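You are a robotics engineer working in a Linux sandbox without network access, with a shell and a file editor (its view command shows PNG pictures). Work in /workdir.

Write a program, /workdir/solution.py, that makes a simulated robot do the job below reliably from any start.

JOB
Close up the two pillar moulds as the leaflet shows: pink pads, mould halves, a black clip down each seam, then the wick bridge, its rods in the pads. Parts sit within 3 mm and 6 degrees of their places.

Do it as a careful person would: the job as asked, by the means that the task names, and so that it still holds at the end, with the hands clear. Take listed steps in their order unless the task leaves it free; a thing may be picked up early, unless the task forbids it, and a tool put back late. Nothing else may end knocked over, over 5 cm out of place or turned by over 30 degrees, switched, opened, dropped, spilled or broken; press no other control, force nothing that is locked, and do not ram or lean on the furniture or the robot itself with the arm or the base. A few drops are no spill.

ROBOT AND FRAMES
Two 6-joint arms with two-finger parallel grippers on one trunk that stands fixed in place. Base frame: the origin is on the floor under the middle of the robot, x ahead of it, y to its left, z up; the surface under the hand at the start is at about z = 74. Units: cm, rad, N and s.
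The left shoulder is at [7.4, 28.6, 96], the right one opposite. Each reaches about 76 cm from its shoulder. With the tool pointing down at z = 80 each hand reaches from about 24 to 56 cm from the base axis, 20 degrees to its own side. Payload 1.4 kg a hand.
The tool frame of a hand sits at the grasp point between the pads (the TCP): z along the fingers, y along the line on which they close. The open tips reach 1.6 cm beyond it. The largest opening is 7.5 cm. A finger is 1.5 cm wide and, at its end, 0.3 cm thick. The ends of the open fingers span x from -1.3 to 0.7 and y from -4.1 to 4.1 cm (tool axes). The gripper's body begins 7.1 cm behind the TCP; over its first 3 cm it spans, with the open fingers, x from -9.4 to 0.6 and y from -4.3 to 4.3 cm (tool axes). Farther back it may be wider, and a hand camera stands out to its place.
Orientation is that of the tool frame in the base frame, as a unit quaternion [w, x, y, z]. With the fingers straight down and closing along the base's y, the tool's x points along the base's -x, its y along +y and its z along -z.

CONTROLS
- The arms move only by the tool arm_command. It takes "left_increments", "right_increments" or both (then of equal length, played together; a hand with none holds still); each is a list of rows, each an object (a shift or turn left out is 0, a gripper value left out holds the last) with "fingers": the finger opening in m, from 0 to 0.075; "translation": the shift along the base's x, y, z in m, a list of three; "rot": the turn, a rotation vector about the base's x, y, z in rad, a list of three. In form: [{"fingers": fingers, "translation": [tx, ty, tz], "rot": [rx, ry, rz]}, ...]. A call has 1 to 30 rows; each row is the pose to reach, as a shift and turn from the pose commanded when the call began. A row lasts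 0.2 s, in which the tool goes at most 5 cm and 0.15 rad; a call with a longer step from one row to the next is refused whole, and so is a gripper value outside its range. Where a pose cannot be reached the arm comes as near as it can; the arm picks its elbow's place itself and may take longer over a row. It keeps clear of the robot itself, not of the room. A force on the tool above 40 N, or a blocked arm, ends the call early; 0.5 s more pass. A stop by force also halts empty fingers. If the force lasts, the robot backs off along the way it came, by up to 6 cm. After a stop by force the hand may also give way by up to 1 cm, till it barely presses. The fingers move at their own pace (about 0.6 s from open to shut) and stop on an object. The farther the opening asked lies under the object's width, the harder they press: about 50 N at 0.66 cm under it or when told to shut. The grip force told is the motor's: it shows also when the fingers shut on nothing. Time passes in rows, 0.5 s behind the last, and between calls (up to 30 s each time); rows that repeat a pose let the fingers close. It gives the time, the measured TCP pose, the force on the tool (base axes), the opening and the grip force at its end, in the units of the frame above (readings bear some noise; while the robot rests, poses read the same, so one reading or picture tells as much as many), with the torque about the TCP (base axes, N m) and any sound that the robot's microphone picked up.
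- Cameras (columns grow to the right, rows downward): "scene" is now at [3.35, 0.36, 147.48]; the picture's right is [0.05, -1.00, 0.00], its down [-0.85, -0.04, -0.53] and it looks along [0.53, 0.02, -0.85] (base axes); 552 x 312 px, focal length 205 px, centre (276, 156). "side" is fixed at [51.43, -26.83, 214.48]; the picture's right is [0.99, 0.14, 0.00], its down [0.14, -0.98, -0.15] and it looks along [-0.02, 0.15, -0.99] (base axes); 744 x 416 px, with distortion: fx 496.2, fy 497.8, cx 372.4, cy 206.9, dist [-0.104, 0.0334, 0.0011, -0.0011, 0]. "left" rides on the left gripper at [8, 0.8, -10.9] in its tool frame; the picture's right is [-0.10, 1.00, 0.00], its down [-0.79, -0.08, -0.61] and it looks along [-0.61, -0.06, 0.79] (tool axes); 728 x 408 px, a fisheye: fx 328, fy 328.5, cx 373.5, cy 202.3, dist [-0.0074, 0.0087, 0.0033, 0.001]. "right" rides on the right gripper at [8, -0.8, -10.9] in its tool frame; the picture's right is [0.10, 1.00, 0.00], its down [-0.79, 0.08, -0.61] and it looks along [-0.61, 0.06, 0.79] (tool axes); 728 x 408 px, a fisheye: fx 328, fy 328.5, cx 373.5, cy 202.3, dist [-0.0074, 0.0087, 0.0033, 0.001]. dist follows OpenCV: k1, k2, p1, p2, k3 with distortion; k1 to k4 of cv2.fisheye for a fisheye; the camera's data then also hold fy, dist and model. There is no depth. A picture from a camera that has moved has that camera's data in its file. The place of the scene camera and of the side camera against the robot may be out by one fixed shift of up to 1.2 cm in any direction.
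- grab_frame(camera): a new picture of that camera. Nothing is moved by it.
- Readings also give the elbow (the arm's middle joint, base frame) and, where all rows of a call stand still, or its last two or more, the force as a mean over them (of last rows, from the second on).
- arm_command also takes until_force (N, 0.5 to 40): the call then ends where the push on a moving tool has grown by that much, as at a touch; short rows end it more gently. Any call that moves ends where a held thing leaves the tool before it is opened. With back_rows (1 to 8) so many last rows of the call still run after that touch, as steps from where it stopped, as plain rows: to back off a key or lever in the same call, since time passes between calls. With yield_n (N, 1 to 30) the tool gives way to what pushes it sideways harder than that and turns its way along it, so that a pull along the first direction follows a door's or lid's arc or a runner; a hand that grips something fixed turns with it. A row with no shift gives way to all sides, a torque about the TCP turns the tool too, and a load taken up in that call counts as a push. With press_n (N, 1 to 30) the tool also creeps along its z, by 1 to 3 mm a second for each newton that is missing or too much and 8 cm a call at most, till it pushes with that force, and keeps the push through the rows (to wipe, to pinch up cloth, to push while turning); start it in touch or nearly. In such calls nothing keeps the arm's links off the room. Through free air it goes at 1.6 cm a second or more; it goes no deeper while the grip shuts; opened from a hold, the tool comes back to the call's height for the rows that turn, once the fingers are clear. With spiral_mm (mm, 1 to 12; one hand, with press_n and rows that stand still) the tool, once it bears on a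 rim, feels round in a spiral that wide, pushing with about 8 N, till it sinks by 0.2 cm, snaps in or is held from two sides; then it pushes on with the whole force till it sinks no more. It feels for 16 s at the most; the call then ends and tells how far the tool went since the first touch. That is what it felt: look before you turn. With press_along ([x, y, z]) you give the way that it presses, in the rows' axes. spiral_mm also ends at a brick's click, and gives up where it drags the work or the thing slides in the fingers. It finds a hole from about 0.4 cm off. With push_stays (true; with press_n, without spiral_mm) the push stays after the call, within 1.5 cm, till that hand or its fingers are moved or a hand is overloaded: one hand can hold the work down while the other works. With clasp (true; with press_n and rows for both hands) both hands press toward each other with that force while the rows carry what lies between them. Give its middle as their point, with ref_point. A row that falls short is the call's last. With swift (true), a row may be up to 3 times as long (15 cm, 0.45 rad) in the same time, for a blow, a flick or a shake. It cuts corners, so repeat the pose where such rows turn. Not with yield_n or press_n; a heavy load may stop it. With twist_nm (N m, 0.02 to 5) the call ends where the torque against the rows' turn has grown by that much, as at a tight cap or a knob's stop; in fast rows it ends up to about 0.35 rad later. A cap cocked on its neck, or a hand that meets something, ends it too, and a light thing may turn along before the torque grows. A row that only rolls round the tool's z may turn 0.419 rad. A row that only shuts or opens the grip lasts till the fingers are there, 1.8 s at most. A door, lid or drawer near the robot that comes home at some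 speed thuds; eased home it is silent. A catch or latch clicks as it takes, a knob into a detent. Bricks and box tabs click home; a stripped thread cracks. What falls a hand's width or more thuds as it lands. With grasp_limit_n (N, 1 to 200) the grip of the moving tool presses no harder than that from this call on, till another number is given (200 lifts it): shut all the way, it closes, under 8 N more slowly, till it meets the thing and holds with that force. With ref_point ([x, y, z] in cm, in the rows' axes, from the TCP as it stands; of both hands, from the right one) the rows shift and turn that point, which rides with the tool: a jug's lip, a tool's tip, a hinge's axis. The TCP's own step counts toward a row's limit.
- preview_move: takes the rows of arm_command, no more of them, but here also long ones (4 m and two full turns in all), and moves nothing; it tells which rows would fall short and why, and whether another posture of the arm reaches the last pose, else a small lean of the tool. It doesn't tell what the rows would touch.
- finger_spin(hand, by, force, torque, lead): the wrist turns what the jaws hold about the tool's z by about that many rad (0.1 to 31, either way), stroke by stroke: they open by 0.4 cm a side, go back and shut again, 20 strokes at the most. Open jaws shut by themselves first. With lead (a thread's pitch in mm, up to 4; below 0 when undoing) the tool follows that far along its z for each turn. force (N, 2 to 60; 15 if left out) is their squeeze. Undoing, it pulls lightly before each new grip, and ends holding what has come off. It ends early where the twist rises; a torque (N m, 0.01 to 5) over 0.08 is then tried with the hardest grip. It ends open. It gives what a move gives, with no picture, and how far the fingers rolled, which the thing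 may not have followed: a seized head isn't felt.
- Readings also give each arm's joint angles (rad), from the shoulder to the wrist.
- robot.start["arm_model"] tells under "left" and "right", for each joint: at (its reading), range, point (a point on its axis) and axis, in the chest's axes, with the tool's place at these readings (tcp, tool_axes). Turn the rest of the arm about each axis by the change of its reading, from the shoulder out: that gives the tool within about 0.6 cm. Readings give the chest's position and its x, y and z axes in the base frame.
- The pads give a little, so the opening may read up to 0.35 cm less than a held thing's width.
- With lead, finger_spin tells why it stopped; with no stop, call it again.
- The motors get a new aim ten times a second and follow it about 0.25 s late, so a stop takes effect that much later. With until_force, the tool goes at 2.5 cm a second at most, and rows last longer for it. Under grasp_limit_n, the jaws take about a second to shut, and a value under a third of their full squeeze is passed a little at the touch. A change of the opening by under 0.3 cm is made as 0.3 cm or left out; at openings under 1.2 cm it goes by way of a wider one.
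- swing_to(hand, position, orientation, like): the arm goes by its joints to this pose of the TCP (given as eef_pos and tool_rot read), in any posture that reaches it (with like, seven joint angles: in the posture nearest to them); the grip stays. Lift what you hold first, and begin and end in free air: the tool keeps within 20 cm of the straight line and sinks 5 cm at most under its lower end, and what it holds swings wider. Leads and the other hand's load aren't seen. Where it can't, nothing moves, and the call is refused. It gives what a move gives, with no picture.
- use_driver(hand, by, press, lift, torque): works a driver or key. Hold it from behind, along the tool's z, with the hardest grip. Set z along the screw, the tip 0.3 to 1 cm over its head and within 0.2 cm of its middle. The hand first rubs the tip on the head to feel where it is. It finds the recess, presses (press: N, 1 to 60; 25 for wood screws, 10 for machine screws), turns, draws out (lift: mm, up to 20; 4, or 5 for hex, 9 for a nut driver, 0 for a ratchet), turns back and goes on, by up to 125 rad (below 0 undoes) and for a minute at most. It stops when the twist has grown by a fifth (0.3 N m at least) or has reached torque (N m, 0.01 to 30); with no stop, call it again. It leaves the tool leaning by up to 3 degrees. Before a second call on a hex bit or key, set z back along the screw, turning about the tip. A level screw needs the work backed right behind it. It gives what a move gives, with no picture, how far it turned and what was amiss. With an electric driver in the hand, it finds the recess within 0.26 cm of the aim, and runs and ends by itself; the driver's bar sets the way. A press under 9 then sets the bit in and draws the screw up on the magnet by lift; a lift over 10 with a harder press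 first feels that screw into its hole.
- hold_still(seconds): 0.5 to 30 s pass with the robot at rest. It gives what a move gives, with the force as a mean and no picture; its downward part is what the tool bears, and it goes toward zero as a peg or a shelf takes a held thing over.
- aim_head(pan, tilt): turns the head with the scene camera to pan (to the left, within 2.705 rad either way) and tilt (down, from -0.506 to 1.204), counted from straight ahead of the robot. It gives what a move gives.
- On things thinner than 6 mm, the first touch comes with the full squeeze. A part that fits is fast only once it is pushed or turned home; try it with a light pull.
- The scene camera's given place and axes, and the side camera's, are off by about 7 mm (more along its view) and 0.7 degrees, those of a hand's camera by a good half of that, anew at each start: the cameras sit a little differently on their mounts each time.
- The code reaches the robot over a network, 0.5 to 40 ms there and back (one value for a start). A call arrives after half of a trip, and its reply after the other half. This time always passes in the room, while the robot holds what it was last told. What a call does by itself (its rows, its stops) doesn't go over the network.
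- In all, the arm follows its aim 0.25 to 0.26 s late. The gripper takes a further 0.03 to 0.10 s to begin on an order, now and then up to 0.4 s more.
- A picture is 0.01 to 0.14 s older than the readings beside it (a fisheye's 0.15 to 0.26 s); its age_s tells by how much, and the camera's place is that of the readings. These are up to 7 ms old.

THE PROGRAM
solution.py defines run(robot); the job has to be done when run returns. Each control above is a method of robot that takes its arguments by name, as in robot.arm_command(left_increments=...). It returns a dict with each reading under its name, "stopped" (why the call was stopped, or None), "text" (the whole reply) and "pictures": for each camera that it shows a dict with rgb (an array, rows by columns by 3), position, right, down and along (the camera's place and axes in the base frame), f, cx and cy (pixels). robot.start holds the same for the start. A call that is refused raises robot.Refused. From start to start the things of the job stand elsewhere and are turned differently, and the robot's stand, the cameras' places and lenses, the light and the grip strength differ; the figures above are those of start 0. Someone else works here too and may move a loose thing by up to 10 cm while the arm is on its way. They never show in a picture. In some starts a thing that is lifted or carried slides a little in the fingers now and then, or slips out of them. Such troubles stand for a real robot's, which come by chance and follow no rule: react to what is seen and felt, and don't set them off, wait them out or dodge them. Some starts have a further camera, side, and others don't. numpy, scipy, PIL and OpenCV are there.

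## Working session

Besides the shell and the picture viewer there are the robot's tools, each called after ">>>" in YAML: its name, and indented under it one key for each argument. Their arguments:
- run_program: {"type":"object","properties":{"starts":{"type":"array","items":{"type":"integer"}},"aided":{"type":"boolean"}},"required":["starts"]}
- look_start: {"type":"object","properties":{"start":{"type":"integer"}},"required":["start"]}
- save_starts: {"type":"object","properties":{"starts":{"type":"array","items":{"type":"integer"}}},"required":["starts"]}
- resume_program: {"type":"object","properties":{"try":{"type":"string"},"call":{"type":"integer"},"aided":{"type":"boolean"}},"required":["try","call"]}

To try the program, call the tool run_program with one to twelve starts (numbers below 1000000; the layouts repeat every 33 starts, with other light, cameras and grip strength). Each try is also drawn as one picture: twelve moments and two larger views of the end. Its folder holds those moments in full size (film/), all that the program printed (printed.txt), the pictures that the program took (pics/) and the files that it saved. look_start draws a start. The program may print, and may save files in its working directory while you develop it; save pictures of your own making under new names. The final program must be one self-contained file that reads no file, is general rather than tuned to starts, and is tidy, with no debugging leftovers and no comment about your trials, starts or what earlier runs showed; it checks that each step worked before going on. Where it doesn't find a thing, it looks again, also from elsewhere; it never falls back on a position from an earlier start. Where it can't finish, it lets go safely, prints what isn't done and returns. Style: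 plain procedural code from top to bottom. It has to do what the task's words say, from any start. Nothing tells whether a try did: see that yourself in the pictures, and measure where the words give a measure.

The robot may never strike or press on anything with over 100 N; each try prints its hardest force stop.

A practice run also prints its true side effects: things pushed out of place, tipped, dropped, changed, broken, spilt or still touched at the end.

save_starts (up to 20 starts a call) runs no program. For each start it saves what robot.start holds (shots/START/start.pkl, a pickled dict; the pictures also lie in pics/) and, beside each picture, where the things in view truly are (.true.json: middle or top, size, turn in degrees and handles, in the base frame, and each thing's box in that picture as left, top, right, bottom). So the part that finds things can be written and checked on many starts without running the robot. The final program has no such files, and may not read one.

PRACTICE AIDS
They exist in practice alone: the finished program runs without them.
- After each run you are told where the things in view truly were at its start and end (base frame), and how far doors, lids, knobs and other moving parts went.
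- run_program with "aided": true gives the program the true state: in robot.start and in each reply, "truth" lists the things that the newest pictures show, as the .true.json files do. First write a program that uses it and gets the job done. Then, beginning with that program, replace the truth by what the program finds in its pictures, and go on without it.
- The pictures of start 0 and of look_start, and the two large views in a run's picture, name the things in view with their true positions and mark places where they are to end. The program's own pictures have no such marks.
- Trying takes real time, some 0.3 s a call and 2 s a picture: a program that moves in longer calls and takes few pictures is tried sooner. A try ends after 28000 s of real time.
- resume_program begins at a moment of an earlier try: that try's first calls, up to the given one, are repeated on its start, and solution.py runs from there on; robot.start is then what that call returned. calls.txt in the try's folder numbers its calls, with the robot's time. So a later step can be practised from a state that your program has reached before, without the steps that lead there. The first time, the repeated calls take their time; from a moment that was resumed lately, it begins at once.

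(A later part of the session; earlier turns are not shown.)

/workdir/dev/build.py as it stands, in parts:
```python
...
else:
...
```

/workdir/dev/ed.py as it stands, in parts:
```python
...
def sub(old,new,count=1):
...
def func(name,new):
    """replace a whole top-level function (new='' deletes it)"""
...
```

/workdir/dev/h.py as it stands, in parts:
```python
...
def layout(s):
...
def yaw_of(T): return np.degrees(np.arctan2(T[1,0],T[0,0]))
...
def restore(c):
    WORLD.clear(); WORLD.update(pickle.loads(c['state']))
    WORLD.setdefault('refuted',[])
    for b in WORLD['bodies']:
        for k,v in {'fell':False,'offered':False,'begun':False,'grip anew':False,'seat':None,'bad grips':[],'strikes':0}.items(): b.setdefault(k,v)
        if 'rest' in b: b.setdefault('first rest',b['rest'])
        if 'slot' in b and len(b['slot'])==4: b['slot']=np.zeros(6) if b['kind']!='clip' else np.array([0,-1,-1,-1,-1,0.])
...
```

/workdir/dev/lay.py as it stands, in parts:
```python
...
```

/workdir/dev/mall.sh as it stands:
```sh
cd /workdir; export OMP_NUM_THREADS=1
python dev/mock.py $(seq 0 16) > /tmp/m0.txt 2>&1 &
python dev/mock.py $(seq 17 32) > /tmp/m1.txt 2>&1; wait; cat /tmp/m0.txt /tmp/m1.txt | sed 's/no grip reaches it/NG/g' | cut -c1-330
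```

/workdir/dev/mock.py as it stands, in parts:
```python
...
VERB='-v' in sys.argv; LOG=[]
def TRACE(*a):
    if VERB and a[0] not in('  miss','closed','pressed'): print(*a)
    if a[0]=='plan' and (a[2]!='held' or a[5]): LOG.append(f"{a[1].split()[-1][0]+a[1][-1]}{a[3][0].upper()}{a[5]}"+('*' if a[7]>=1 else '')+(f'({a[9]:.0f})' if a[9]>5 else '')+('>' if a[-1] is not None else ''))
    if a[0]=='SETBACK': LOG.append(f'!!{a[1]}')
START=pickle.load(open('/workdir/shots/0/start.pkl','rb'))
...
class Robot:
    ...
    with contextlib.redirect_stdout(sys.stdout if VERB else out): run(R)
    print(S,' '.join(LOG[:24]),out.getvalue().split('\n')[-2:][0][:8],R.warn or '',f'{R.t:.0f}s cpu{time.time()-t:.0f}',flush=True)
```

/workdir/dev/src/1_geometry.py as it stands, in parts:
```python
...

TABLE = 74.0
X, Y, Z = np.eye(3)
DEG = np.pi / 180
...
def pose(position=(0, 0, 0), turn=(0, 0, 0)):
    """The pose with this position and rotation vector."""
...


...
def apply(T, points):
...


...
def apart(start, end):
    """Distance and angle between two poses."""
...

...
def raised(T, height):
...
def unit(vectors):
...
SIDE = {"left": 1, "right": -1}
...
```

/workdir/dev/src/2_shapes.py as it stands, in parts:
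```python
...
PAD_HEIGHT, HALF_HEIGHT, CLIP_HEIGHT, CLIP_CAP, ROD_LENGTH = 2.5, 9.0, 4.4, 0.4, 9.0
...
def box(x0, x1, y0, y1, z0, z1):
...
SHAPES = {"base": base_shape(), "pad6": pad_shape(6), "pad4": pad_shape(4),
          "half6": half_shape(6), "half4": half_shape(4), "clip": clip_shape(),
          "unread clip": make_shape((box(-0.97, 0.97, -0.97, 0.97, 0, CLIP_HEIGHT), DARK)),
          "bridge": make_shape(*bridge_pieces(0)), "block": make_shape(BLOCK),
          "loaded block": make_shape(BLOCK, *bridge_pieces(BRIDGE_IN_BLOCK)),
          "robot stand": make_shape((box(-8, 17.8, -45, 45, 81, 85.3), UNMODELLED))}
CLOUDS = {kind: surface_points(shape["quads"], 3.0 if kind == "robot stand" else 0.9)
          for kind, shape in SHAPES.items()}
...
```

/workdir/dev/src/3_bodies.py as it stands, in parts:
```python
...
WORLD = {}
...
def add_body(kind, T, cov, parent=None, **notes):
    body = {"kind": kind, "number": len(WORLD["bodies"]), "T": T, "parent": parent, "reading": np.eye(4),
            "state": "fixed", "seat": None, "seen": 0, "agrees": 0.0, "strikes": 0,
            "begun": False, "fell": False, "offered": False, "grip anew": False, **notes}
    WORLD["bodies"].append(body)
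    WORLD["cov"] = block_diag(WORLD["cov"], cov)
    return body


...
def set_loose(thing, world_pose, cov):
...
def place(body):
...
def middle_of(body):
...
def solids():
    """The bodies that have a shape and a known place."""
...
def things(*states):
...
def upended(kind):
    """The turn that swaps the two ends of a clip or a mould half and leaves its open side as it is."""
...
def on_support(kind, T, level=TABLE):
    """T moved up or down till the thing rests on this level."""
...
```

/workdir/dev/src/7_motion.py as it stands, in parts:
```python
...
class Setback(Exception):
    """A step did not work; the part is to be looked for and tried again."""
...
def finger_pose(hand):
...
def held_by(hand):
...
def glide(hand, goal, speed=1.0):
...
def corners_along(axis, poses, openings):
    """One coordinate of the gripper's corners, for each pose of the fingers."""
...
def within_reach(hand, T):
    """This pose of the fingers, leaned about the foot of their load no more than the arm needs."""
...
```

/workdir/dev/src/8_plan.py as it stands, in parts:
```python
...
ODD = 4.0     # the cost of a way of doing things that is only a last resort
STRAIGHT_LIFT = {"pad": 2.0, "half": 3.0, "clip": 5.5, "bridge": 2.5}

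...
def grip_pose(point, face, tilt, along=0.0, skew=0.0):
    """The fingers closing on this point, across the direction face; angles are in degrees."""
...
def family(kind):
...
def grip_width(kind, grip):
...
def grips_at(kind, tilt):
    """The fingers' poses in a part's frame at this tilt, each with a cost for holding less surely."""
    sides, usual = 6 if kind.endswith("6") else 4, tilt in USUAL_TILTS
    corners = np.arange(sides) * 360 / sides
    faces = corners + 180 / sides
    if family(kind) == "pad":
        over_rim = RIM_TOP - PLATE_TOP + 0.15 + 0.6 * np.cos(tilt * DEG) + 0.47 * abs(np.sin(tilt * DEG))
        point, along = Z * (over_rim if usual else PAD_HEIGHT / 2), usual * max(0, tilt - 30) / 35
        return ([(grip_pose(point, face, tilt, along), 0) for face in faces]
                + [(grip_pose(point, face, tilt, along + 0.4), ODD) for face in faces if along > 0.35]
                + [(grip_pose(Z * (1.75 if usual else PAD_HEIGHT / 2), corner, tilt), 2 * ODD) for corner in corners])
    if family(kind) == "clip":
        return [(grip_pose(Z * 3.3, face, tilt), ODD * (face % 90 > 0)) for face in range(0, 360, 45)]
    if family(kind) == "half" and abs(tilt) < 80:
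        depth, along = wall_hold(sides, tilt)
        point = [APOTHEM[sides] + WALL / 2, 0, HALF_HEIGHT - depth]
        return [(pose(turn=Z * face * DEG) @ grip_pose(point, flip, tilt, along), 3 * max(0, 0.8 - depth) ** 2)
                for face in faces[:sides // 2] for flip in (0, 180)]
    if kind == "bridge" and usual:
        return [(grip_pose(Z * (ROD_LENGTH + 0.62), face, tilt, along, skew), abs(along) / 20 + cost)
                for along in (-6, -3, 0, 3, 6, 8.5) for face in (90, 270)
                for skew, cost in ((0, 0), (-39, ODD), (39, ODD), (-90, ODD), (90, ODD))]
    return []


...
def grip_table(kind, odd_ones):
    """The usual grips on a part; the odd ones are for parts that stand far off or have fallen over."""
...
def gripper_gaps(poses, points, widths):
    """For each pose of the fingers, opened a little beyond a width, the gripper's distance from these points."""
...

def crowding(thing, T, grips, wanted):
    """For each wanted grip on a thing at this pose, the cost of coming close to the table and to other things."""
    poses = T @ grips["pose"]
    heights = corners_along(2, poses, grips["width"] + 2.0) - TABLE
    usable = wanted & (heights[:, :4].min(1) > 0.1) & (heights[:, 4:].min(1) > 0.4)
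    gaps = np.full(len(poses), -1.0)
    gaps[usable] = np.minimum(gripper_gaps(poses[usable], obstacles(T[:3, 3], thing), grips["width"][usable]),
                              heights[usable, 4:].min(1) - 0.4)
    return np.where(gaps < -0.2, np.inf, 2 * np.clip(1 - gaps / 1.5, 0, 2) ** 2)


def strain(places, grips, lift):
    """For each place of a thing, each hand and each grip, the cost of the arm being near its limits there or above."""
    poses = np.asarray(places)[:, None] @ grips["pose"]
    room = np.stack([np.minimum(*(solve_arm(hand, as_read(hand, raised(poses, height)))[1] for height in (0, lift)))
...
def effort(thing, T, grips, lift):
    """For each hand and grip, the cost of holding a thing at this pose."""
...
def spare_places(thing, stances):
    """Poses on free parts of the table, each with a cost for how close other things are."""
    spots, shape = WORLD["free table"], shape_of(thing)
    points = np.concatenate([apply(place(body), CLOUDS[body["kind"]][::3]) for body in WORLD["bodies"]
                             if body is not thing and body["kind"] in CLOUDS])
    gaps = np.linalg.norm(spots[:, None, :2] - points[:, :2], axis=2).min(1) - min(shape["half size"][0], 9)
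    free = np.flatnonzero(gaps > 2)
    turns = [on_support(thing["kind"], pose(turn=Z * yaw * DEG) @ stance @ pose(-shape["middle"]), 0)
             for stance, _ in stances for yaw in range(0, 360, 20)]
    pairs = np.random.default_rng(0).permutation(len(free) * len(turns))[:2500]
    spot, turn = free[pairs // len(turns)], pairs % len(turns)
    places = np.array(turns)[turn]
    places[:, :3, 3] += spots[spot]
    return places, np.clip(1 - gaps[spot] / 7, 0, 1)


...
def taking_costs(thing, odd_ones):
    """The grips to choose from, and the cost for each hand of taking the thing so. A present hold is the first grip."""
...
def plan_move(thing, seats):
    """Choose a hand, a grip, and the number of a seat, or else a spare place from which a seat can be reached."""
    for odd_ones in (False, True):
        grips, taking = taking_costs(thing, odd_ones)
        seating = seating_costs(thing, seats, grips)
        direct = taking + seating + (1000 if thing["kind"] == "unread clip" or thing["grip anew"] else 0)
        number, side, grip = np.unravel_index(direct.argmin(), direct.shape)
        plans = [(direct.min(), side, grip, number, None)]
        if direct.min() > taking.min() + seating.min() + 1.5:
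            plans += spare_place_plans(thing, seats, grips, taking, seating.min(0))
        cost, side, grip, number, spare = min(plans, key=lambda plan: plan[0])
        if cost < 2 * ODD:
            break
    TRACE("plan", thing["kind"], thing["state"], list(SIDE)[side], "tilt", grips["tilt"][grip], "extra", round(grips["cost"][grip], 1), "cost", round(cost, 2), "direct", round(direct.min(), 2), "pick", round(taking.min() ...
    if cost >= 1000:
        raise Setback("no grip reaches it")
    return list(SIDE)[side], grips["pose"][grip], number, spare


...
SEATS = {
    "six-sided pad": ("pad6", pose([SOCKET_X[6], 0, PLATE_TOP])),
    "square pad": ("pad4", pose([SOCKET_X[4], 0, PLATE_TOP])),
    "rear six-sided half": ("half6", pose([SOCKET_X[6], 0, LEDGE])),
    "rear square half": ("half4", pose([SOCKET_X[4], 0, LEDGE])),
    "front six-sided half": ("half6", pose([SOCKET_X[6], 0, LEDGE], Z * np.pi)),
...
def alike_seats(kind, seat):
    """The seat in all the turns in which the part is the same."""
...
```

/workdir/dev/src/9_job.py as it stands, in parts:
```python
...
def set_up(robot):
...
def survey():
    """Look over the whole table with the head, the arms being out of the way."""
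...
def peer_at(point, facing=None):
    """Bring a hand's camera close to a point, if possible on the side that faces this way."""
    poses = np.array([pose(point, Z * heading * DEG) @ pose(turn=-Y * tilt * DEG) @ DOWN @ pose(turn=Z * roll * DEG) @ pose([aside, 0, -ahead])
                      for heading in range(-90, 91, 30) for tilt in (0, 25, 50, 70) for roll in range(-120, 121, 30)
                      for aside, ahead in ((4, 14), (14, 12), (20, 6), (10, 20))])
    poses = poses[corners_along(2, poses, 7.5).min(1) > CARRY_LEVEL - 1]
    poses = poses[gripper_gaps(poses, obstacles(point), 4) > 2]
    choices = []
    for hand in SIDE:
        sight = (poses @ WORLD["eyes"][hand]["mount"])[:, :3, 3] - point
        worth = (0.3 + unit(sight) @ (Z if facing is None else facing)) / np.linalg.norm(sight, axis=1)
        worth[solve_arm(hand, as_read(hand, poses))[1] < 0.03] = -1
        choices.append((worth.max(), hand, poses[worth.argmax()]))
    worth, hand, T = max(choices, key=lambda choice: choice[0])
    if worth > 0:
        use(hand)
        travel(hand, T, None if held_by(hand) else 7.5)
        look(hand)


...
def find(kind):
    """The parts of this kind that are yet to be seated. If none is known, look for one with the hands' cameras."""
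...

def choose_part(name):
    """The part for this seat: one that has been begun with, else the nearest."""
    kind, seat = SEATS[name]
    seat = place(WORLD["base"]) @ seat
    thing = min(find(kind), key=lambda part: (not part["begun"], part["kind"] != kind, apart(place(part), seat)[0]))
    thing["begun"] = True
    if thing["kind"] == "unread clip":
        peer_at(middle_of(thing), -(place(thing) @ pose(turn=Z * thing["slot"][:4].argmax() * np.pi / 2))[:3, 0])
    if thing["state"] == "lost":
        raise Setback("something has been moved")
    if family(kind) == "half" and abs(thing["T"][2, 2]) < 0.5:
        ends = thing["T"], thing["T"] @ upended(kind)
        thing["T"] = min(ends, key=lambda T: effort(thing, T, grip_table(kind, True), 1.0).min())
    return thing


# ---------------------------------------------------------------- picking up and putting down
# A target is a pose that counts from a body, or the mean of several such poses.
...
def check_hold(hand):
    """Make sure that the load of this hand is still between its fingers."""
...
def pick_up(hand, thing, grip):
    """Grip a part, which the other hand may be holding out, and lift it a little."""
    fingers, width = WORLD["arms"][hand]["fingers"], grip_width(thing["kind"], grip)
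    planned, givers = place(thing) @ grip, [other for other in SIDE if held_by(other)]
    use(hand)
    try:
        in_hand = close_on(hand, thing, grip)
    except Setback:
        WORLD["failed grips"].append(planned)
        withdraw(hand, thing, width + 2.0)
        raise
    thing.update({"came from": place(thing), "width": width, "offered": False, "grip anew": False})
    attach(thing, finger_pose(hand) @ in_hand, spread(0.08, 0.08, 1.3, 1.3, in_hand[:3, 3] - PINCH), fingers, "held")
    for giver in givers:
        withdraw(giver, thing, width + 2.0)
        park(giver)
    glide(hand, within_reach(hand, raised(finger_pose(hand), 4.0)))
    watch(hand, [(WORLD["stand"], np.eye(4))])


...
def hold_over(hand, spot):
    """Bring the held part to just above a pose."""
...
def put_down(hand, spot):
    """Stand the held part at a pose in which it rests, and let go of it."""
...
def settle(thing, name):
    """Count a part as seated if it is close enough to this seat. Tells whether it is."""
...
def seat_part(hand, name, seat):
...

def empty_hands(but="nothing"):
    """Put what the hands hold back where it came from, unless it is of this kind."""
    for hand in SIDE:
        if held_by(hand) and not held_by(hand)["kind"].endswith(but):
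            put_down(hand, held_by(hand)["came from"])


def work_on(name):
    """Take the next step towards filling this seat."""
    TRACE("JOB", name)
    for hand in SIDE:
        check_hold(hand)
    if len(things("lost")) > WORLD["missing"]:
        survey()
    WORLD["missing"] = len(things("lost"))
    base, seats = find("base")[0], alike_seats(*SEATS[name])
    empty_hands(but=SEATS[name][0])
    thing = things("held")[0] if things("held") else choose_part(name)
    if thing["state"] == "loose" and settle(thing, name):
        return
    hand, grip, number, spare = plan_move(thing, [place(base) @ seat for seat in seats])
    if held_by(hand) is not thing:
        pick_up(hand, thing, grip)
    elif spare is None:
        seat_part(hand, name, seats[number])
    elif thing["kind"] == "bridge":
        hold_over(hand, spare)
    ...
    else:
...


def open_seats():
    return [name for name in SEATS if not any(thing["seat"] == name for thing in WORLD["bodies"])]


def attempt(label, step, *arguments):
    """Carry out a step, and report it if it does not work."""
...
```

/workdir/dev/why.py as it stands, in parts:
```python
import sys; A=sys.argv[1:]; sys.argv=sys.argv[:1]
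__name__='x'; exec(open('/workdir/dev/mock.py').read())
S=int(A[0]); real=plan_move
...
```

```bash
cd /workdir/dev; export OMP_NUM_THREADS=1; python - <<'E'
from ed import *
func('way_out','''
def upward(T):
    """The way up from a pose. Close to the robot's stand it slants away from that."""
    return unit(Z + X * np.clip((STAND_FRONT + 4 - T[0, 3]) / 4, 0, 0.7))


def way_out(thing, T):
    """The direction in which open fingers at this pose leave a part: along a mould's wall, else up in their own plane."""
    if thing["kind"].startswith("half"):
        return place(thing)[:3, 2]
    return unit(upward(T) - upward(T) @ T[:3, 1] * T[:3, 1] - abs(T[2, 1]) * 3 * T[:3, 2])
''')
sub('box(-8, 17.8, -45','box(-8, STAND_FRONT, -45')
sub('TABLE = 74.0\n','TABLE, STAND_FRONT = 74.0, 17.8\n')
sub('''    glide(hand, within_reach(hand, raised(finger_pose(hand), 4.0)))''','''    lift = 4.0 * (Z if thing["kind"] == "bridge" else upward(finger_pose(hand)))
    glide(hand, within_reach(hand, pose(lift) @ finger_pose(hand)))''')
sub('''        return [(grip_pose(Z * (ROD_LENGTH + 0.62), face, tilt, along, skew), abs(along) / 20 + cost)
                for along in (-6, -3, 0, 3, 6, 8.5) for face in (90, 270)
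                for skew, cost in ((0, 0), (-39, ODD), (39, ODD), (-90, ODD), (90, ODD))]''','''        grips = [(grip_pose(Z * (ROD_LENGTH + 0.62), face, tilt, along, skew), abs(along) / 20 + cost)
                 for along in (-9, -6, -4, 0, 4, 6, 9) for face in (90, 270)
                 for skew, cost in ((0, 0), (-39, ODD), (39, ODD), (-90, ODD), (90, ODD))]
        return [(grip, cost) for grip, cost in grips if gripper_gaps(grip[None], CLOUDS[kind], 3.6)[0] > 0.4]''')
func('obstacles','''
def cloud_of(body):
    return apply(place(body), CLOUDS[body["kind"]])


def loose_parts():
    return [thing for thing in things("loose") if family(thing["kind"]) in ("pad", "half", "clip")]


def obstacles(near, *but):
    """Points on everything round this place, except on these things."""
    clouds = [cloud_of(body) for body in solids()
              if body["kind"] in CLOUDS and body["state"] != "held" and not any(body is other for other in but)]
    points = np.concatenate(clouds + [WORLD["clutter"]])
    return points[np.linalg.norm(points - near, axis=1) < 28]
''')
func('crowding','''
def crowding(thing, T, grips, wanted):
    """For each wanted grip on a thing at this pose, the cost of coming close to the table and to other things.

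    Only loose parts may be in the way: they can be set aside."""
    poses, costs = T @ grips["pose"], np.full(len(wanted), np.inf)
    heights = corners_along(2, poses, grips["width"] + 2.0) - TABLE
    usable = wanted & (heights[:, :4].min(1) > 0.1) & (heights[:, 4:].min(1) > 0.4)
    gaps, firm_gaps = (gripper_gaps(poses[usable], obstacles(T[:3, 3], thing, *but), grips["width"][usable])
                       for but in ([], loose_parts()))
    tight = np.clip(1 - np.minimum(gaps, heights[usable, 4:].min(1) - 0.4) / 1.5, 0, 1.5)
    costs[usable] = np.where(firm_gaps < -0.2, np.inf, 2 * tight ** 2 + 2 * (gaps < np.minimum(firm_gaps, ELBOW_ROOM)))
    return costs
''')
sub('STRAIGHT_LIFT = {','ELBOW_ROOM = 0.6     # a loose part that is closer than this to the gripper is in its way\nSTRAIGHT_LIFT = {')
sub('''    points = np.concatenate([apply(place(body), CLOUDS[body["kind"]][::3]) for body in WORLD["bodies"]
                             if body is not thing and body["kind"] in CLOUDS])''','''    points = np.concatenate([cloud_of(body)[::3] for body in WORLD["bodies"] if body is not thing and body["kind"] in CLOUDS])''')
sub('"begun": False, "fell"','"begun": False, "set aside": False, "fell"')
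sub('''def work_on(name):''','''def in_the_way(thing, grip, places):
    """The loose parts that the gripper would come too close to with a thing so held at these places."""
    poses, width = np.array(places) @ grip, grip_width(thing["kind"], grip)
    return [part for part in loose_parts() if part is not thing and not part["set aside"]
            and gripper_gaps(poses, cloud_of(part), width).min() < ELBOW_ROOM]


def set_aside(part):
    """Take a part to a spare place from which it can be seated later."""
    seat = next(SEATS[name][1] for name in open_seats() if part["kind"].endswith(SEATS[name][0]))
    part.update({"set aside": True, "grip anew": True})
    hand, grip, _, spare = plan_move(part, [place(WORLD["base"]) @ seat])
    pick_up(hand, part, grip)
    put_down(hand, spare)
    part["begun"] = True


def work_on(name):''')
sub('''    if held_by(hand) is not thing:
        pick_up(hand, thing, grip)
    elif spare is None:''','''    blockers = in_the_way(thing, grip, [place(thing), place(base) @ seats[number] if spare is None else spare])
    if blockers and thing["state"] != "held":
        set_aside(blockers[0])
    elif held_by(hand) is not thing:
        pick_up(hand, thing, grip)
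    elif spare is None:''')
s=open('src/9_job.py').read()
o='''def open_seats():
    return [name for name in SEATS if not any(thing["seat"] == name for thing in WORLD["bodies"])]


'''
s=s.replace(o,'').replace('def empty_hands(',o+'def empty_hands(')
open('src/9_job.py','w').write(s)
E
sh mall.sh | grep -v "Both mou  [0-9]*s cpu[0-9]$" ; grep -h "^1 \|^4 \|^25 \|^11 " /tmp/m[01].txt
```

```text
0 p6R16 p4R4 h6L8 h4R8 h6L48> h4R12 cpR4> cpR4 cpR4 cpR12 cpR24> cpR4 beL4 Both mou  436s cpu10
1 p6R56(11)> h6R36> p6R56(8)> p6R24 p4R4 h6R24 h4R4 h6L-28*(inf) !!NG h6L-28*(inf) !!NG h6L-28*(inf) !!NG h6L-28*(inf) !!NG h6L-28*(inf) !!NG h6L-28*(inf) !!NG h6L-28*(inf) !!NG h6L-28*(inf) !!NG h6L-28*(inf) Not done  188s cpu4
3 p6R16 p4R4 h6L8> h6R8 h4R24> h4R4 h6L8> h6R8 h4R44> h4R12 cpR4 cpR4 cpR4 cpR8 beL20> beR20 Both mou  546s cpu14
5 p6R0 p4L0 h6L8 h4R16 h6L12 h4R12 cpR0> cpR4 cpR0> cpR8 cpR-8> cpR4 cpR28 beL4 Both mou  484s cpu13
6 p6L4 p4R40 h6L28 h4R12> h4L4 h6L8 h4R0> h4L16 cpL24 cpR0> cpL12 cpR20 cpR0> cpL32 beL12 Both mou  519s cpu12
10 p6L-4 p4L20 h6L8 h4R0> h4L24 h6L8 h4R28 cpR0> cpL16 cpR28> cpL24 cpR0> cpL4 cpR0> cpL40 beL12 Both mou  558s cpu11
12 p6L4 p4L4 h6L32 h4L36 h6L28 h4R0> h4L8 cpL28 cpR0> cpL4 cpR4 cpR4> cpL4 beL4 Both mou  498s cpu11
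13 p6L4 p4R16 h6L12 h4R0> h4R16 h6L16 h4R32> h4R16 cpR0> cpR4 cpR8 cpR0> cpR4 cpR0> cpR28 beL-8 Both mou  549s cpu12
16 p6L4 p4L8 h6L24 h4L4 h6L8 h4R0> h4L12 cpL24> cpL4 cpR8> cpL4 cpR20> cpL4 cpR0> cpL12 beL16 Both mou  541s cpu12
18 p6L4 p4L32 h6R40 h4R20 h6L16 h4R20 cpR0> cpL4 cpR0> cpL20 cpR0> cpL4 cpR20 beL0 Both mou  502s cpu13
24 p6L36 p4R16 h6L8 h4R24 h6L32> h6L8 h4R16 cpL32 cpR0> cpL4 cpL32 cpR0> cpL20 beL4 Both mou  490s cpu12
25 p6L16 p4R44 h6L24 h4L56> h4L28 h6L4 h4R24> h4L24 cpL8(7)> cpL24(6) cpR52(9)> cpL40(7) cpR0(7)> cpL20(6) cpR56(6) beL16*(10) Both mou  547s cpu10
32 p6L20 p4L44> h6L28 h4R32> h4L4 h6L40 h4R0> h4L12 cpR0> cpL32 cpR0> cpL-8 cpR-24 cpR0> cpL4 beL16 Both mou  554s cpu11
1 p6R56(11)> h6R36> p6R56(8)> p6R24 p4R4 h6R24 h4R4 h6L-28*(inf) !!no grip reaches it h6L-28*(inf) !!no grip reaches it h6L-28*(inf) !!no grip reaches it h6L-28*(inf) !!no grip reaches it h6L-28*(inf) !!no grip reaches it h6L-28*(inf) !!no grip reaches it h6L-28*(inf) !!no grip reaches it h6L-28*(inf) !!no grip reaches it h6L-28*(inf) Not done  188s cpu4
4 p6L4 p4L24 h6L24> h6L8 h4R24> h4L24 h6L16 h4R0> h4L28 cpR44 cpR56(9)> cpL-24 cpR24 cpR52*(13)> cpL48(6) beL28 Both mou  538s cpu8
11 p6L-4 p4R4 h6L8 h4R4 h6L8 h4R12 cpR0> cpR4 cpR4 cpR-28> cpR16 cpR4 beL4 Both mou  474s cpu9
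25 p6L16 p4R44 h6L24 h4L56> h4L28 h6L4 h4R24> h4L24 cpL8(7)> cpL24(6) cpR52(9)> cpL40(7) cpR0(7)> cpL20(6) cpR56(6) beL16*(10) Both mou  547s cpu10
```

```bash
cd /workdir; export OMP_NUM_THREADS=1; python dev/mock.py -v 1 | grep "^plan" | sed -n '1,14p' | cut -c1-130; python - <<'E'
exec(open('/workdir/dev/h.py').read())
for s in (1,25,4): print(s,[(k,T[:2,3].round().tolist(),round(yaw_of(T))) for k,T in layout(s)])
E
```

```text
plan pad6 loose right tilt 56 extra 0.0 cost 11.35 direct 16.02 pick 5.36 seat 2.21 [ 50. -44.]
plan half6 loose right tilt 36 extra 0.0 cost 3.27 direct inf pick 0.0 seat 0.6 [ 51. -43.]
plan pad6 loose right tilt 56 extra 0 cost 7.95 direct 12.44 pick 1.78 seat 2.21 [ 38. -47.]
plan pad6 held right tilt 0 extra 0 cost 4.91 direct 6.54 pick 0.0 seat 2.21 [ 38. -47.]
plan pad6 loose right tilt 24 extra 0 cost 2.21 direct 2.21 pick 0.0 seat 2.21 None
plan pad6 held right tilt 0 extra 0 cost 1.67 direct 1.67 pick 0.0 seat 1.67 None
plan pad4 loose right tilt 4 extra 0 cost 1.62 direct 1.62 pick 0.0 seat 1.62 None
plan pad4 held right tilt 0 extra 0 cost 1.66 direct 1.66 pick 0.0 seat 1.62 None
plan half6 loose right tilt 24 extra 0.0 cost 0.6 direct 0.6 pick 0.0 seat 0.6 None
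plan half6 held right tilt 0 extra 0.0 cost 0.06 direct 0.06 pick 0.0 seat 0.06 None
plan half4 loose right tilt 4 extra 0.0 cost 0.0 direct 0.0 pick 0.0 seat 0.0 None
plan half4 held right tilt 0 extra 0.0 cost 0.04 direct 0.04 pick 0.0 seat 0.0 None
plan half6 loose left tilt -28 extra 3.3 cost inf direct inf pick inf seat 0.6 None
plan half6 loose left tilt -28 extra 3.3 cost inf direct inf pick inf seat 0.6 None
1 [('base', [54.0, -20.0], -135), ('clip', [29.0, -56.0], -39), ('clip', [37.0, -30.0], 37), ('clip', [52.0, -56.0], 33), ('clip', [43.0, -35.0], 17), ('pad6', [72.0, -5.0], 3), ('half6', [58.0, 1.0], 95), ('half6', [75.0, -14.0], -110), ('pad4', [34.0, -36.0], 150), ('half4', [61.0, -34.0], -113), ('half4', [45.0, -14.0], 5), ('bridge', [75.0, 12.0], -37), ('block', [75.0, 12.0], -37)]
25 [('base', [57.0, 17.0], -93), ('clip', [44.0, -18.0], 155), ('clip', [48.0, -4.0], -53), ('clip', [68.0, -2.0], 124), ('clip', [46.0, 2.0], 97), ('pad6', [43.0, 42.0], 48), ('half6', [42.0, 23.0], 179), ('half6', [53.0, 39.0], 103), ('pad4', [56.0, -25.0], 20), ('half4', [53.0, -15.0], -79), ('half4', [64.0, -6.0], 93), ('bridge', [54.0, 54.0], 11), ('block', [54.0, 54.0], 11)]
4 [('base', [55.0, 12.0], 49), ('block', [44.0, 47.0], -14), ('clip', [69.0, -9.0], -116), ('clip', [73.0, -18.0], -34), ('clip', [50.0, -8.0], 35), ('clip', [43.0, -11.0], 166), ('pad6', [36.0, 23.0], -137), ('half6', [61.0, 33.0], -122), ('half6', [36.0, 33.0], -62), ('pad4', [36.0, 7.0], -25), ('half4', [36.0, -24.0], -84), ('half4', [57.0, -11.0], -156), ('bridge', [44.0, 48.0], -14)]
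```

```bash
cd /workdir/dev; export OMP_NUM_THREADS=1; python - <<'E'
from ed import *
func('set_aside','''
def walled_in():
    """The loose parts that will be much harder to reach once the moulds stand."""
    moulds = np.concatenate([apply(place(WORLD["base"]) @ seat, CLOUDS[kind][::2])
                             for kind, seat in SEATS.values() if family(kind) in ("half", "clip")])
    parts = []
    for part in loose_parts():
        grips, costs = taking_costs(part, False)
        rows = np.flatnonzero(costs.min(0) < costs.min() + 2.5)
        if len(rows) and gripper_gaps(place(part) @ grips["pose"][rows], moulds, grips["width"][rows]).max() < 1:
            parts.append(part)
    return parts


def set_aside(parts):
    """Mark these parts, each only once, for a detour to a spare place. Tells whether any was marked."""
    parts = [part for part in parts if not part["set aside"]]
    for part in parts:
        TRACE("set aside", part["kind"], place(part)[:2, 3].round())
        part.update({"set aside": True, "detour": True})
    return bool(parts)
''')
sub('''if part is not thing and not part["set aside"]
            and gripper_gaps''','''if part is not thing and gripper_gaps''')
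sub(''', "offered": False, "grip anew": False})
    attach''',''', "offered": False})
    attach''')
sub('grip anew','detour',0)
sub('''    if cost >= 1000:
''','''    if cost >= 1000:
        thing["detour"] = False
''')
func('empty_hands','''
def empty_hands():
    """Put what the hands hold back where it came from."""
    for hand in SIDE:
        if held_by(hand):
            put_down(hand, held_by(hand)["came from"])
''')
func('choose_part','''
def choose_part(name):
    """The part to take next: one marked for a detour, else one for this seat that was begun with or is nearest."""
    kind, seat = SEATS[name]
    seat = place(WORLD["base"]) @ seat
    parts = [part for part in loose_parts() if part["detour"]] or find(kind)
    thing = min(parts, key=lambda part: (not part["begun"], part["kind"] == "unread clip", apart(place(part), seat)[0]))
    thing["begun"] = True
    if thing["kind"] == "unread clip":
        peer_at(middle_of(thing), -(place(thing) @ pose(turn=Z * thing["slot"][:4].argmax() * np.pi / 2))[:3, 0])
    if thing["state"] == "lost":
        raise Setback("something has been moved")
    if family(thing["kind"]) == "half" and abs(thing["T"][2, 2]) < 0.5:
        ends = thing["T"], thing["T"] @ upended(thing["kind"])
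        thing["T"] = min(ends, key=lambda T: effort(thing, T, grip_table(thing["kind"], True), 1.0).min())
    return thing
''')
func('work_on','''
def work_on(name):
    """Take the next step towards filling this seat."""
    TRACE("JOB", name)
    for hand in SIDE:
        check_hold(hand)
    if len(things("lost")) > WORLD["missing"]:
        survey()
    WORLD["missing"] = len(things("lost"))
    base = find("base")[0]
    if name == "rear six-sided half":
        set_aside(walled_in())
    thing = things("held")[0] if things("held") else choose_part(name)
    own = next(other for other in open_seats() if thing["kind"].endswith(SEATS[other][0]))
    if thing["state"] == "loose" and settle(thing, own):
        return
    thing["detour"] |= own != name
    seats = alike_seats(*SEATS[own])
    hand, grip, number, spare = plan_move(thing, [place(base) @ seat for seat in seats])
    if held_by(hand) is not thing:
        goal = place(base) @ seats[number] if spare is None else spare
        if thing["offered"] or not set_aside(in_the_way(thing, grip, [place(thing), goal])):
            pick_up(hand, thing, grip)
    elif spare is None:
        seat_part(hand, name, seats[number])
    elif thing["kind"] != "bridge":
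        put_down(hand, spare)
    elif own == name:
        hold_over(hand, spare)
        thing.update(offered=True, detour=False)
    else:
        empty_hands()
''')
E
sed -i "s/'grip anew':False/'detour':False,'set aside':False/; s/WORLD.setdefault('refuted',\[\])/WORLD.setdefault('refuted',[]); WORLD.setdefault('failed grips',[])/" h.py
sed -i "s/    if a\[0\]=='SETBACK'/    if a[0]=='set aside': LOG.append('ASIDE')\n    if a[0]=='SETBACK'/" mock.py
sh mall.sh | grep  "Not\|ASIDE\|{\|!!"
```

```text
1 p6R56(11)> ASIDE h6R36> p6R56(8)> p6R24 p4R4 ASIDE h6R64*(6)> h6R24 h4R4 h6R8> h6R24 h4R28> h4R12 cpR0> cpR20 cpR12 cpR40 cpR0> cpR4 beL72(8)> beR20 Both mou  596s cpu14
23 p6L4 p4R4 ASIDE cpR32(6)> ASIDE cpR32(6)> h6L32> h6R28 h4R4 h6L20 h4R12 cpL4 cpL8 cpR0> cpL4 cpR4 beL4 Both mou  497s cpu13
```

```bash
cd /workdir; export OMP_NUM_THREADS=1; cat > dev/mfall.py <<'E'
"""mfall.py kind roll spin layouts...: mock with one fallen part"""
import sys
A=sys.argv[1:]; __name__='x'
exec(open('/workdir/dev/mock.py').read())
A=[a for a in A if a!='-v']; kind,roll,spin=A[0],float(A[1]),float(A[2]); look0=look
def look(c):
    look0(c)
    for b in things('loose'):
        if b['T'][2,2]<.9: b['fell']=True
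ALL=dict(SEATS); res=[]
for S in map(int,A[3:]):
    L=list(layout(S)); rng=np.random.default_rng(S); SEATS.update(ALL)
    i=[k for k,_ in L].index(kind); name=next(n for n in SEATS if SEATS[n][0]==kind); B=[T for k,T in L if k=='base'][0]
    pts=np.concatenate([apply(T,CLOUDS[k]) for j,(k,T) in enumerate(L) if j!=i])
    for _ in range(500):
        p=L[i][1][:3,3]+(B[:3,3]-L[i][1][:3,3])*rng.uniform(0,.6)+rng.normal(0,3+_/30,3)
        T=on_support(kind,pose(p,Z*rng.uniform(0,6.3))@pose(turn=X*roll*DEG)@pose(turn=Z*spin*DEG)@pose(-SHAPES[kind]['middle']))
        if np.linalg.norm(apply(T,CLOUDS[kind])[:,None,:2]-pts[::3,:2],axis=2).min()>1.5 and p[0]>25: break
    L[i]=(kind,T); L=[L[i]]+L[:i]+L[i+1:]
    R=Robot(L); LOG.clear(); t=time.time(); set_up(R); survey(); th=next(b for b in things('loose') if b['fell']) if kind!='bridge' else WORLD['bodies'][-1]
    if kind=='bridge': set_loose(th,T,np.eye(6)); th['fell']=True
    th['begun']=True
    for n in SEATS:
        if n==name: break
        b=next(b for b in things('loose') if b['kind']==SEATS[n][0]); b['T']=B@SEATS[n][1]; settle(b,n)
    for b in WORLD['bodies']: b['set aside']=b is th
    with contextlib.redirect_stdout(sys.stdout if VERB else io.StringIO()):
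        for _ in range(16):
            if name in open_seats() and not any('!!' in l for l in LOG): attempt(name,work_on,name)
    print(kind,roll,S,' '.join(LOG[:12]).replace('no grip reaches it','NG'),'ok' if name not in open_seats() else 'FAIL',R.warn or '',f'cpu{time.time()-t:.0f}',flush=True)
E
L="0 2 3 5 6 8 9 12"
(for a in "pad6 90 0" "pad6 180 0" "pad4 90 45" "clip 90 0" "clip 90 90"; do python dev/mfall.py $a $L; done > /tmp/f0 2>&1 &
for a in "half6 90 0" "half6 -90 0" "half4 90 0" "half4 -90 30.3" "bridge 86 0"; do python dev/mfall.py $a $L; done > /tmp/f1 2>&1; wait); cat /tmp/f0 /tmp/f1 | cut -c1-200
```

```text
pad6 90.0 0 p6L76(11)> p6L60(8) ok  cpu14
pad6 90.0 2 p6L-40*(18)> p6L60(8) ok {'hit bridge@2': -0.5} cpu18
pad6 90.0 3 p6R60(8) ok  cpu2
pad6 90.0 5 p6R60(9) ok  cpu6
pad6 90.0 6 p6L-40*(18)> p6L60(8) ok  cpu15
pad6 90.0 8 p6L60(13) ASIDE h6L24> p6L60(8) ok  cpu9
pad6 90.0 9 p6L56*(19)> ASIDE h6L8> p6L52*(14)> ok  cpu17
pad6 90.0 12 p6L72*(19)> p6L60(8) ok  cpu14
pad6 180.0 0 p6L-28(inf) !!NG FAIL  cpu6
pad6 180.0 2 p6L-28(inf) !!NG FAIL  cpu5
pad6 180.0 3 p6L-28(inf) !!NG FAIL  cpu4
pad6 180.0 5 p6L-28(inf) !!NG FAIL  cpu4
pad6 180.0 6 p6L-28(inf) !!NG FAIL  cpu5
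pad6 180.0 8 p6L-28(inf) !!NG FAIL  cpu4
pad6 180.0 9 p6L-28(inf) !!NG FAIL  cpu5
pad6 180.0 12 p6L-28(inf) !!NG FAIL  cpu4
pad4 90.0 0 p4R-52(9)> p4R52(5)> ok  cpu4
pad4 90.0 2 p4R-76(9)> p4R52> ok  cpu5
pad4 90.0 3 p4R52> ok  cpu1
pad4 90.0 5 p4R52> ok  cpu1
pad4 90.0 6 p4R-64(26)> ASIDE ASIDE h4R12> h4L-12> p4R-52(13)> p4R56(6)> p4L16 ok  cpu11
pad4 90.0 8 p4R-40(8)> p4L52> ok  cpu5
pad4 90.0 9 p4R-88(10)> p4R52> ok  cpu5
pad4 90.0 12 p4L52> ok  cpu2
clip 90.0 0 cpR-40> cpR8 ok {'hit robot stand@1': -0.64} cpu5
clip 90.0 2 cpR60(5)> cpR4 ok  cpu3
clip 90.0 3 cpR60(5)> cpR4 ok  cpu3
clip 90.0 5 cpR60> cpR4 ok  cpu3
clip 90.0 6 cpR-40(7)> ASIDE ASIDE cpR0> cpR0> cpL4 ok  cpu9
clip 90.0 8 cpR60(5)> cpL20 ok  cpu4
clip 90.0 9 cpR-40> cpL4 ok  cpu5
clip 90.0 12 cpR60> cpL4 ok  cpu4
clip 90.0 0 cpR-40> cpR4 ok {'hit robot stand@1': -0.6} cpu5
clip 90.0 2 cpR60(5)> cpR4 ok  cpu4
clip 90.0 3 cpR60(5)> cpR4 ok  cpu4
clip 90.0 5 cpR60> cpR4 ok  cpu3
clip 90.0 6 cpR-40(7)> ASIDE ASIDE cpR0> cpR0> cpL4 ok  cpu9
clip 90.0 8 cpR60(5)> cpL20 ok  cpu2
clip 90.0 9 cpR-40> cpL4 ok  cpu5
clip 90.0 12 cpR60> cpL4 ok  cpu3
half6 90.0 0 h6L-28*(inf) !!NG FAIL  cpu0
half6 90.0 2 h6L-28*(inf) !!NG FAIL  cpu0
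half6 90.0 3 h6L-28*(inf) !!NG FAIL  cpu0
half6 90.0 5 h6L-28*(inf) !!NG FAIL  cpu0
half6 90.0 6 h6L-28*(inf) !!NG FAIL  cpu0
half6 90.0 8 h6L-28*(inf) !!NG FAIL  cpu0
half6 90.0 9 h6L-28*(inf) !!NG FAIL  cpu0
half6 90.0 12 h6L-28*(inf) !!NG FAIL  cpu0
half6 -90.0 0 h6L-28*(inf) !!NG FAIL  cpu1
half6 -90.0 2 h6L-28*(inf) !!NG FAIL  cpu0
half6 -90.0 3 h6L-28*(inf) !!NG FAIL  cpu0
half6 -90.0 5 h6L-28*(inf) !!NG FAIL  cpu0
half6 -90.0 6 h6L-28*(inf) !!NG FAIL  cpu0
half6 -90.0 8 h6L-28*(inf) !!NG FAIL  cpu0
half6 -90.0 9 h6L-28*(inf) !!NG FAIL  cpu1
half6 -90.0 12 h6L-28*(inf) !!NG FAIL  cpu0
half4 90.0 0 h4L-28(inf) !!NG FAIL  cpu0
half4 90.0 2 h4L-28(inf) !!NG FAIL  cpu0
half4 90.0 3 h4L-28(inf) !!NG FAIL  cpu0
half4 90.0 5 h4L-28(inf) !!NG FAIL  cpu0
half4 90.0 6 h4L-28(inf) !!NG FAIL  cpu0
half4 90.0 8 h4L-28(inf) !!NG FAIL  cpu0
half4 90.0 9 h4L-28(inf) !!NG FAIL  cpu0
half4 90.0 12 h4L-28(inf) !!NG FAIL  cpu0
half4 -90.0 0 h4L-28(inf) !!NG FAIL  cpu0
half4 -90.0 2 h4R72(5)> ok {'hit half6@1': -2.34} cpu1
half4 -90.0 3 h4L-28(inf) !!NG FAIL  cpu0
half4 -90.0 5 h4R68> h4R4 ok  cpu2
half4 -90.0 6 h4R72(6)> ok {'hit robot stand@1': -1.18} cpu1
half4 -90.0 8 h4L-28(inf) !!NG FAIL  cpu0
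half4 -90.0 9 h4L68> ok  cpu1
half4 -90.0 12 h4L72(5)> h4L4 ok {'table@1': -0.46, 'hit half4@1': -0.34} cpu3
bridge 86.0 0 beL-28(inf) !!NG FAIL  cpu7
bridge 86.0 2 beL-28(inf) !!NG FAIL  cpu3
bridge 86.0 3 beL0*(11) ok {'hit clip@1': -0.5, 'hit robot stand@1': -4.17} cpu6
bridge 86.0 5 beL-28(inf) !!NG FAIL  cpu5
bridge 86.0 6 beL0*(12) ok {'hit clip@1': -0.49} cpu8
bridge 86.0 8 beL0*(11) ok {'hit clip@1': -0.49} cpu4
bridge 86.0 9 beL-28(inf) !!NG FAIL  cpu6
bridge 86.0 12 beL-28(inf) !!NG FAIL  cpu3
```

```bash
cd /workdir; python dev/build.py; rm -rf dev/src_v4; cp -r dev/src dev/src_v4; df -h /workdir | tail -n 1; du -sh runs
```

```text
1898 lines
/dev/vda        252G  7.5G   74G  10% /
5.6G	runs
```

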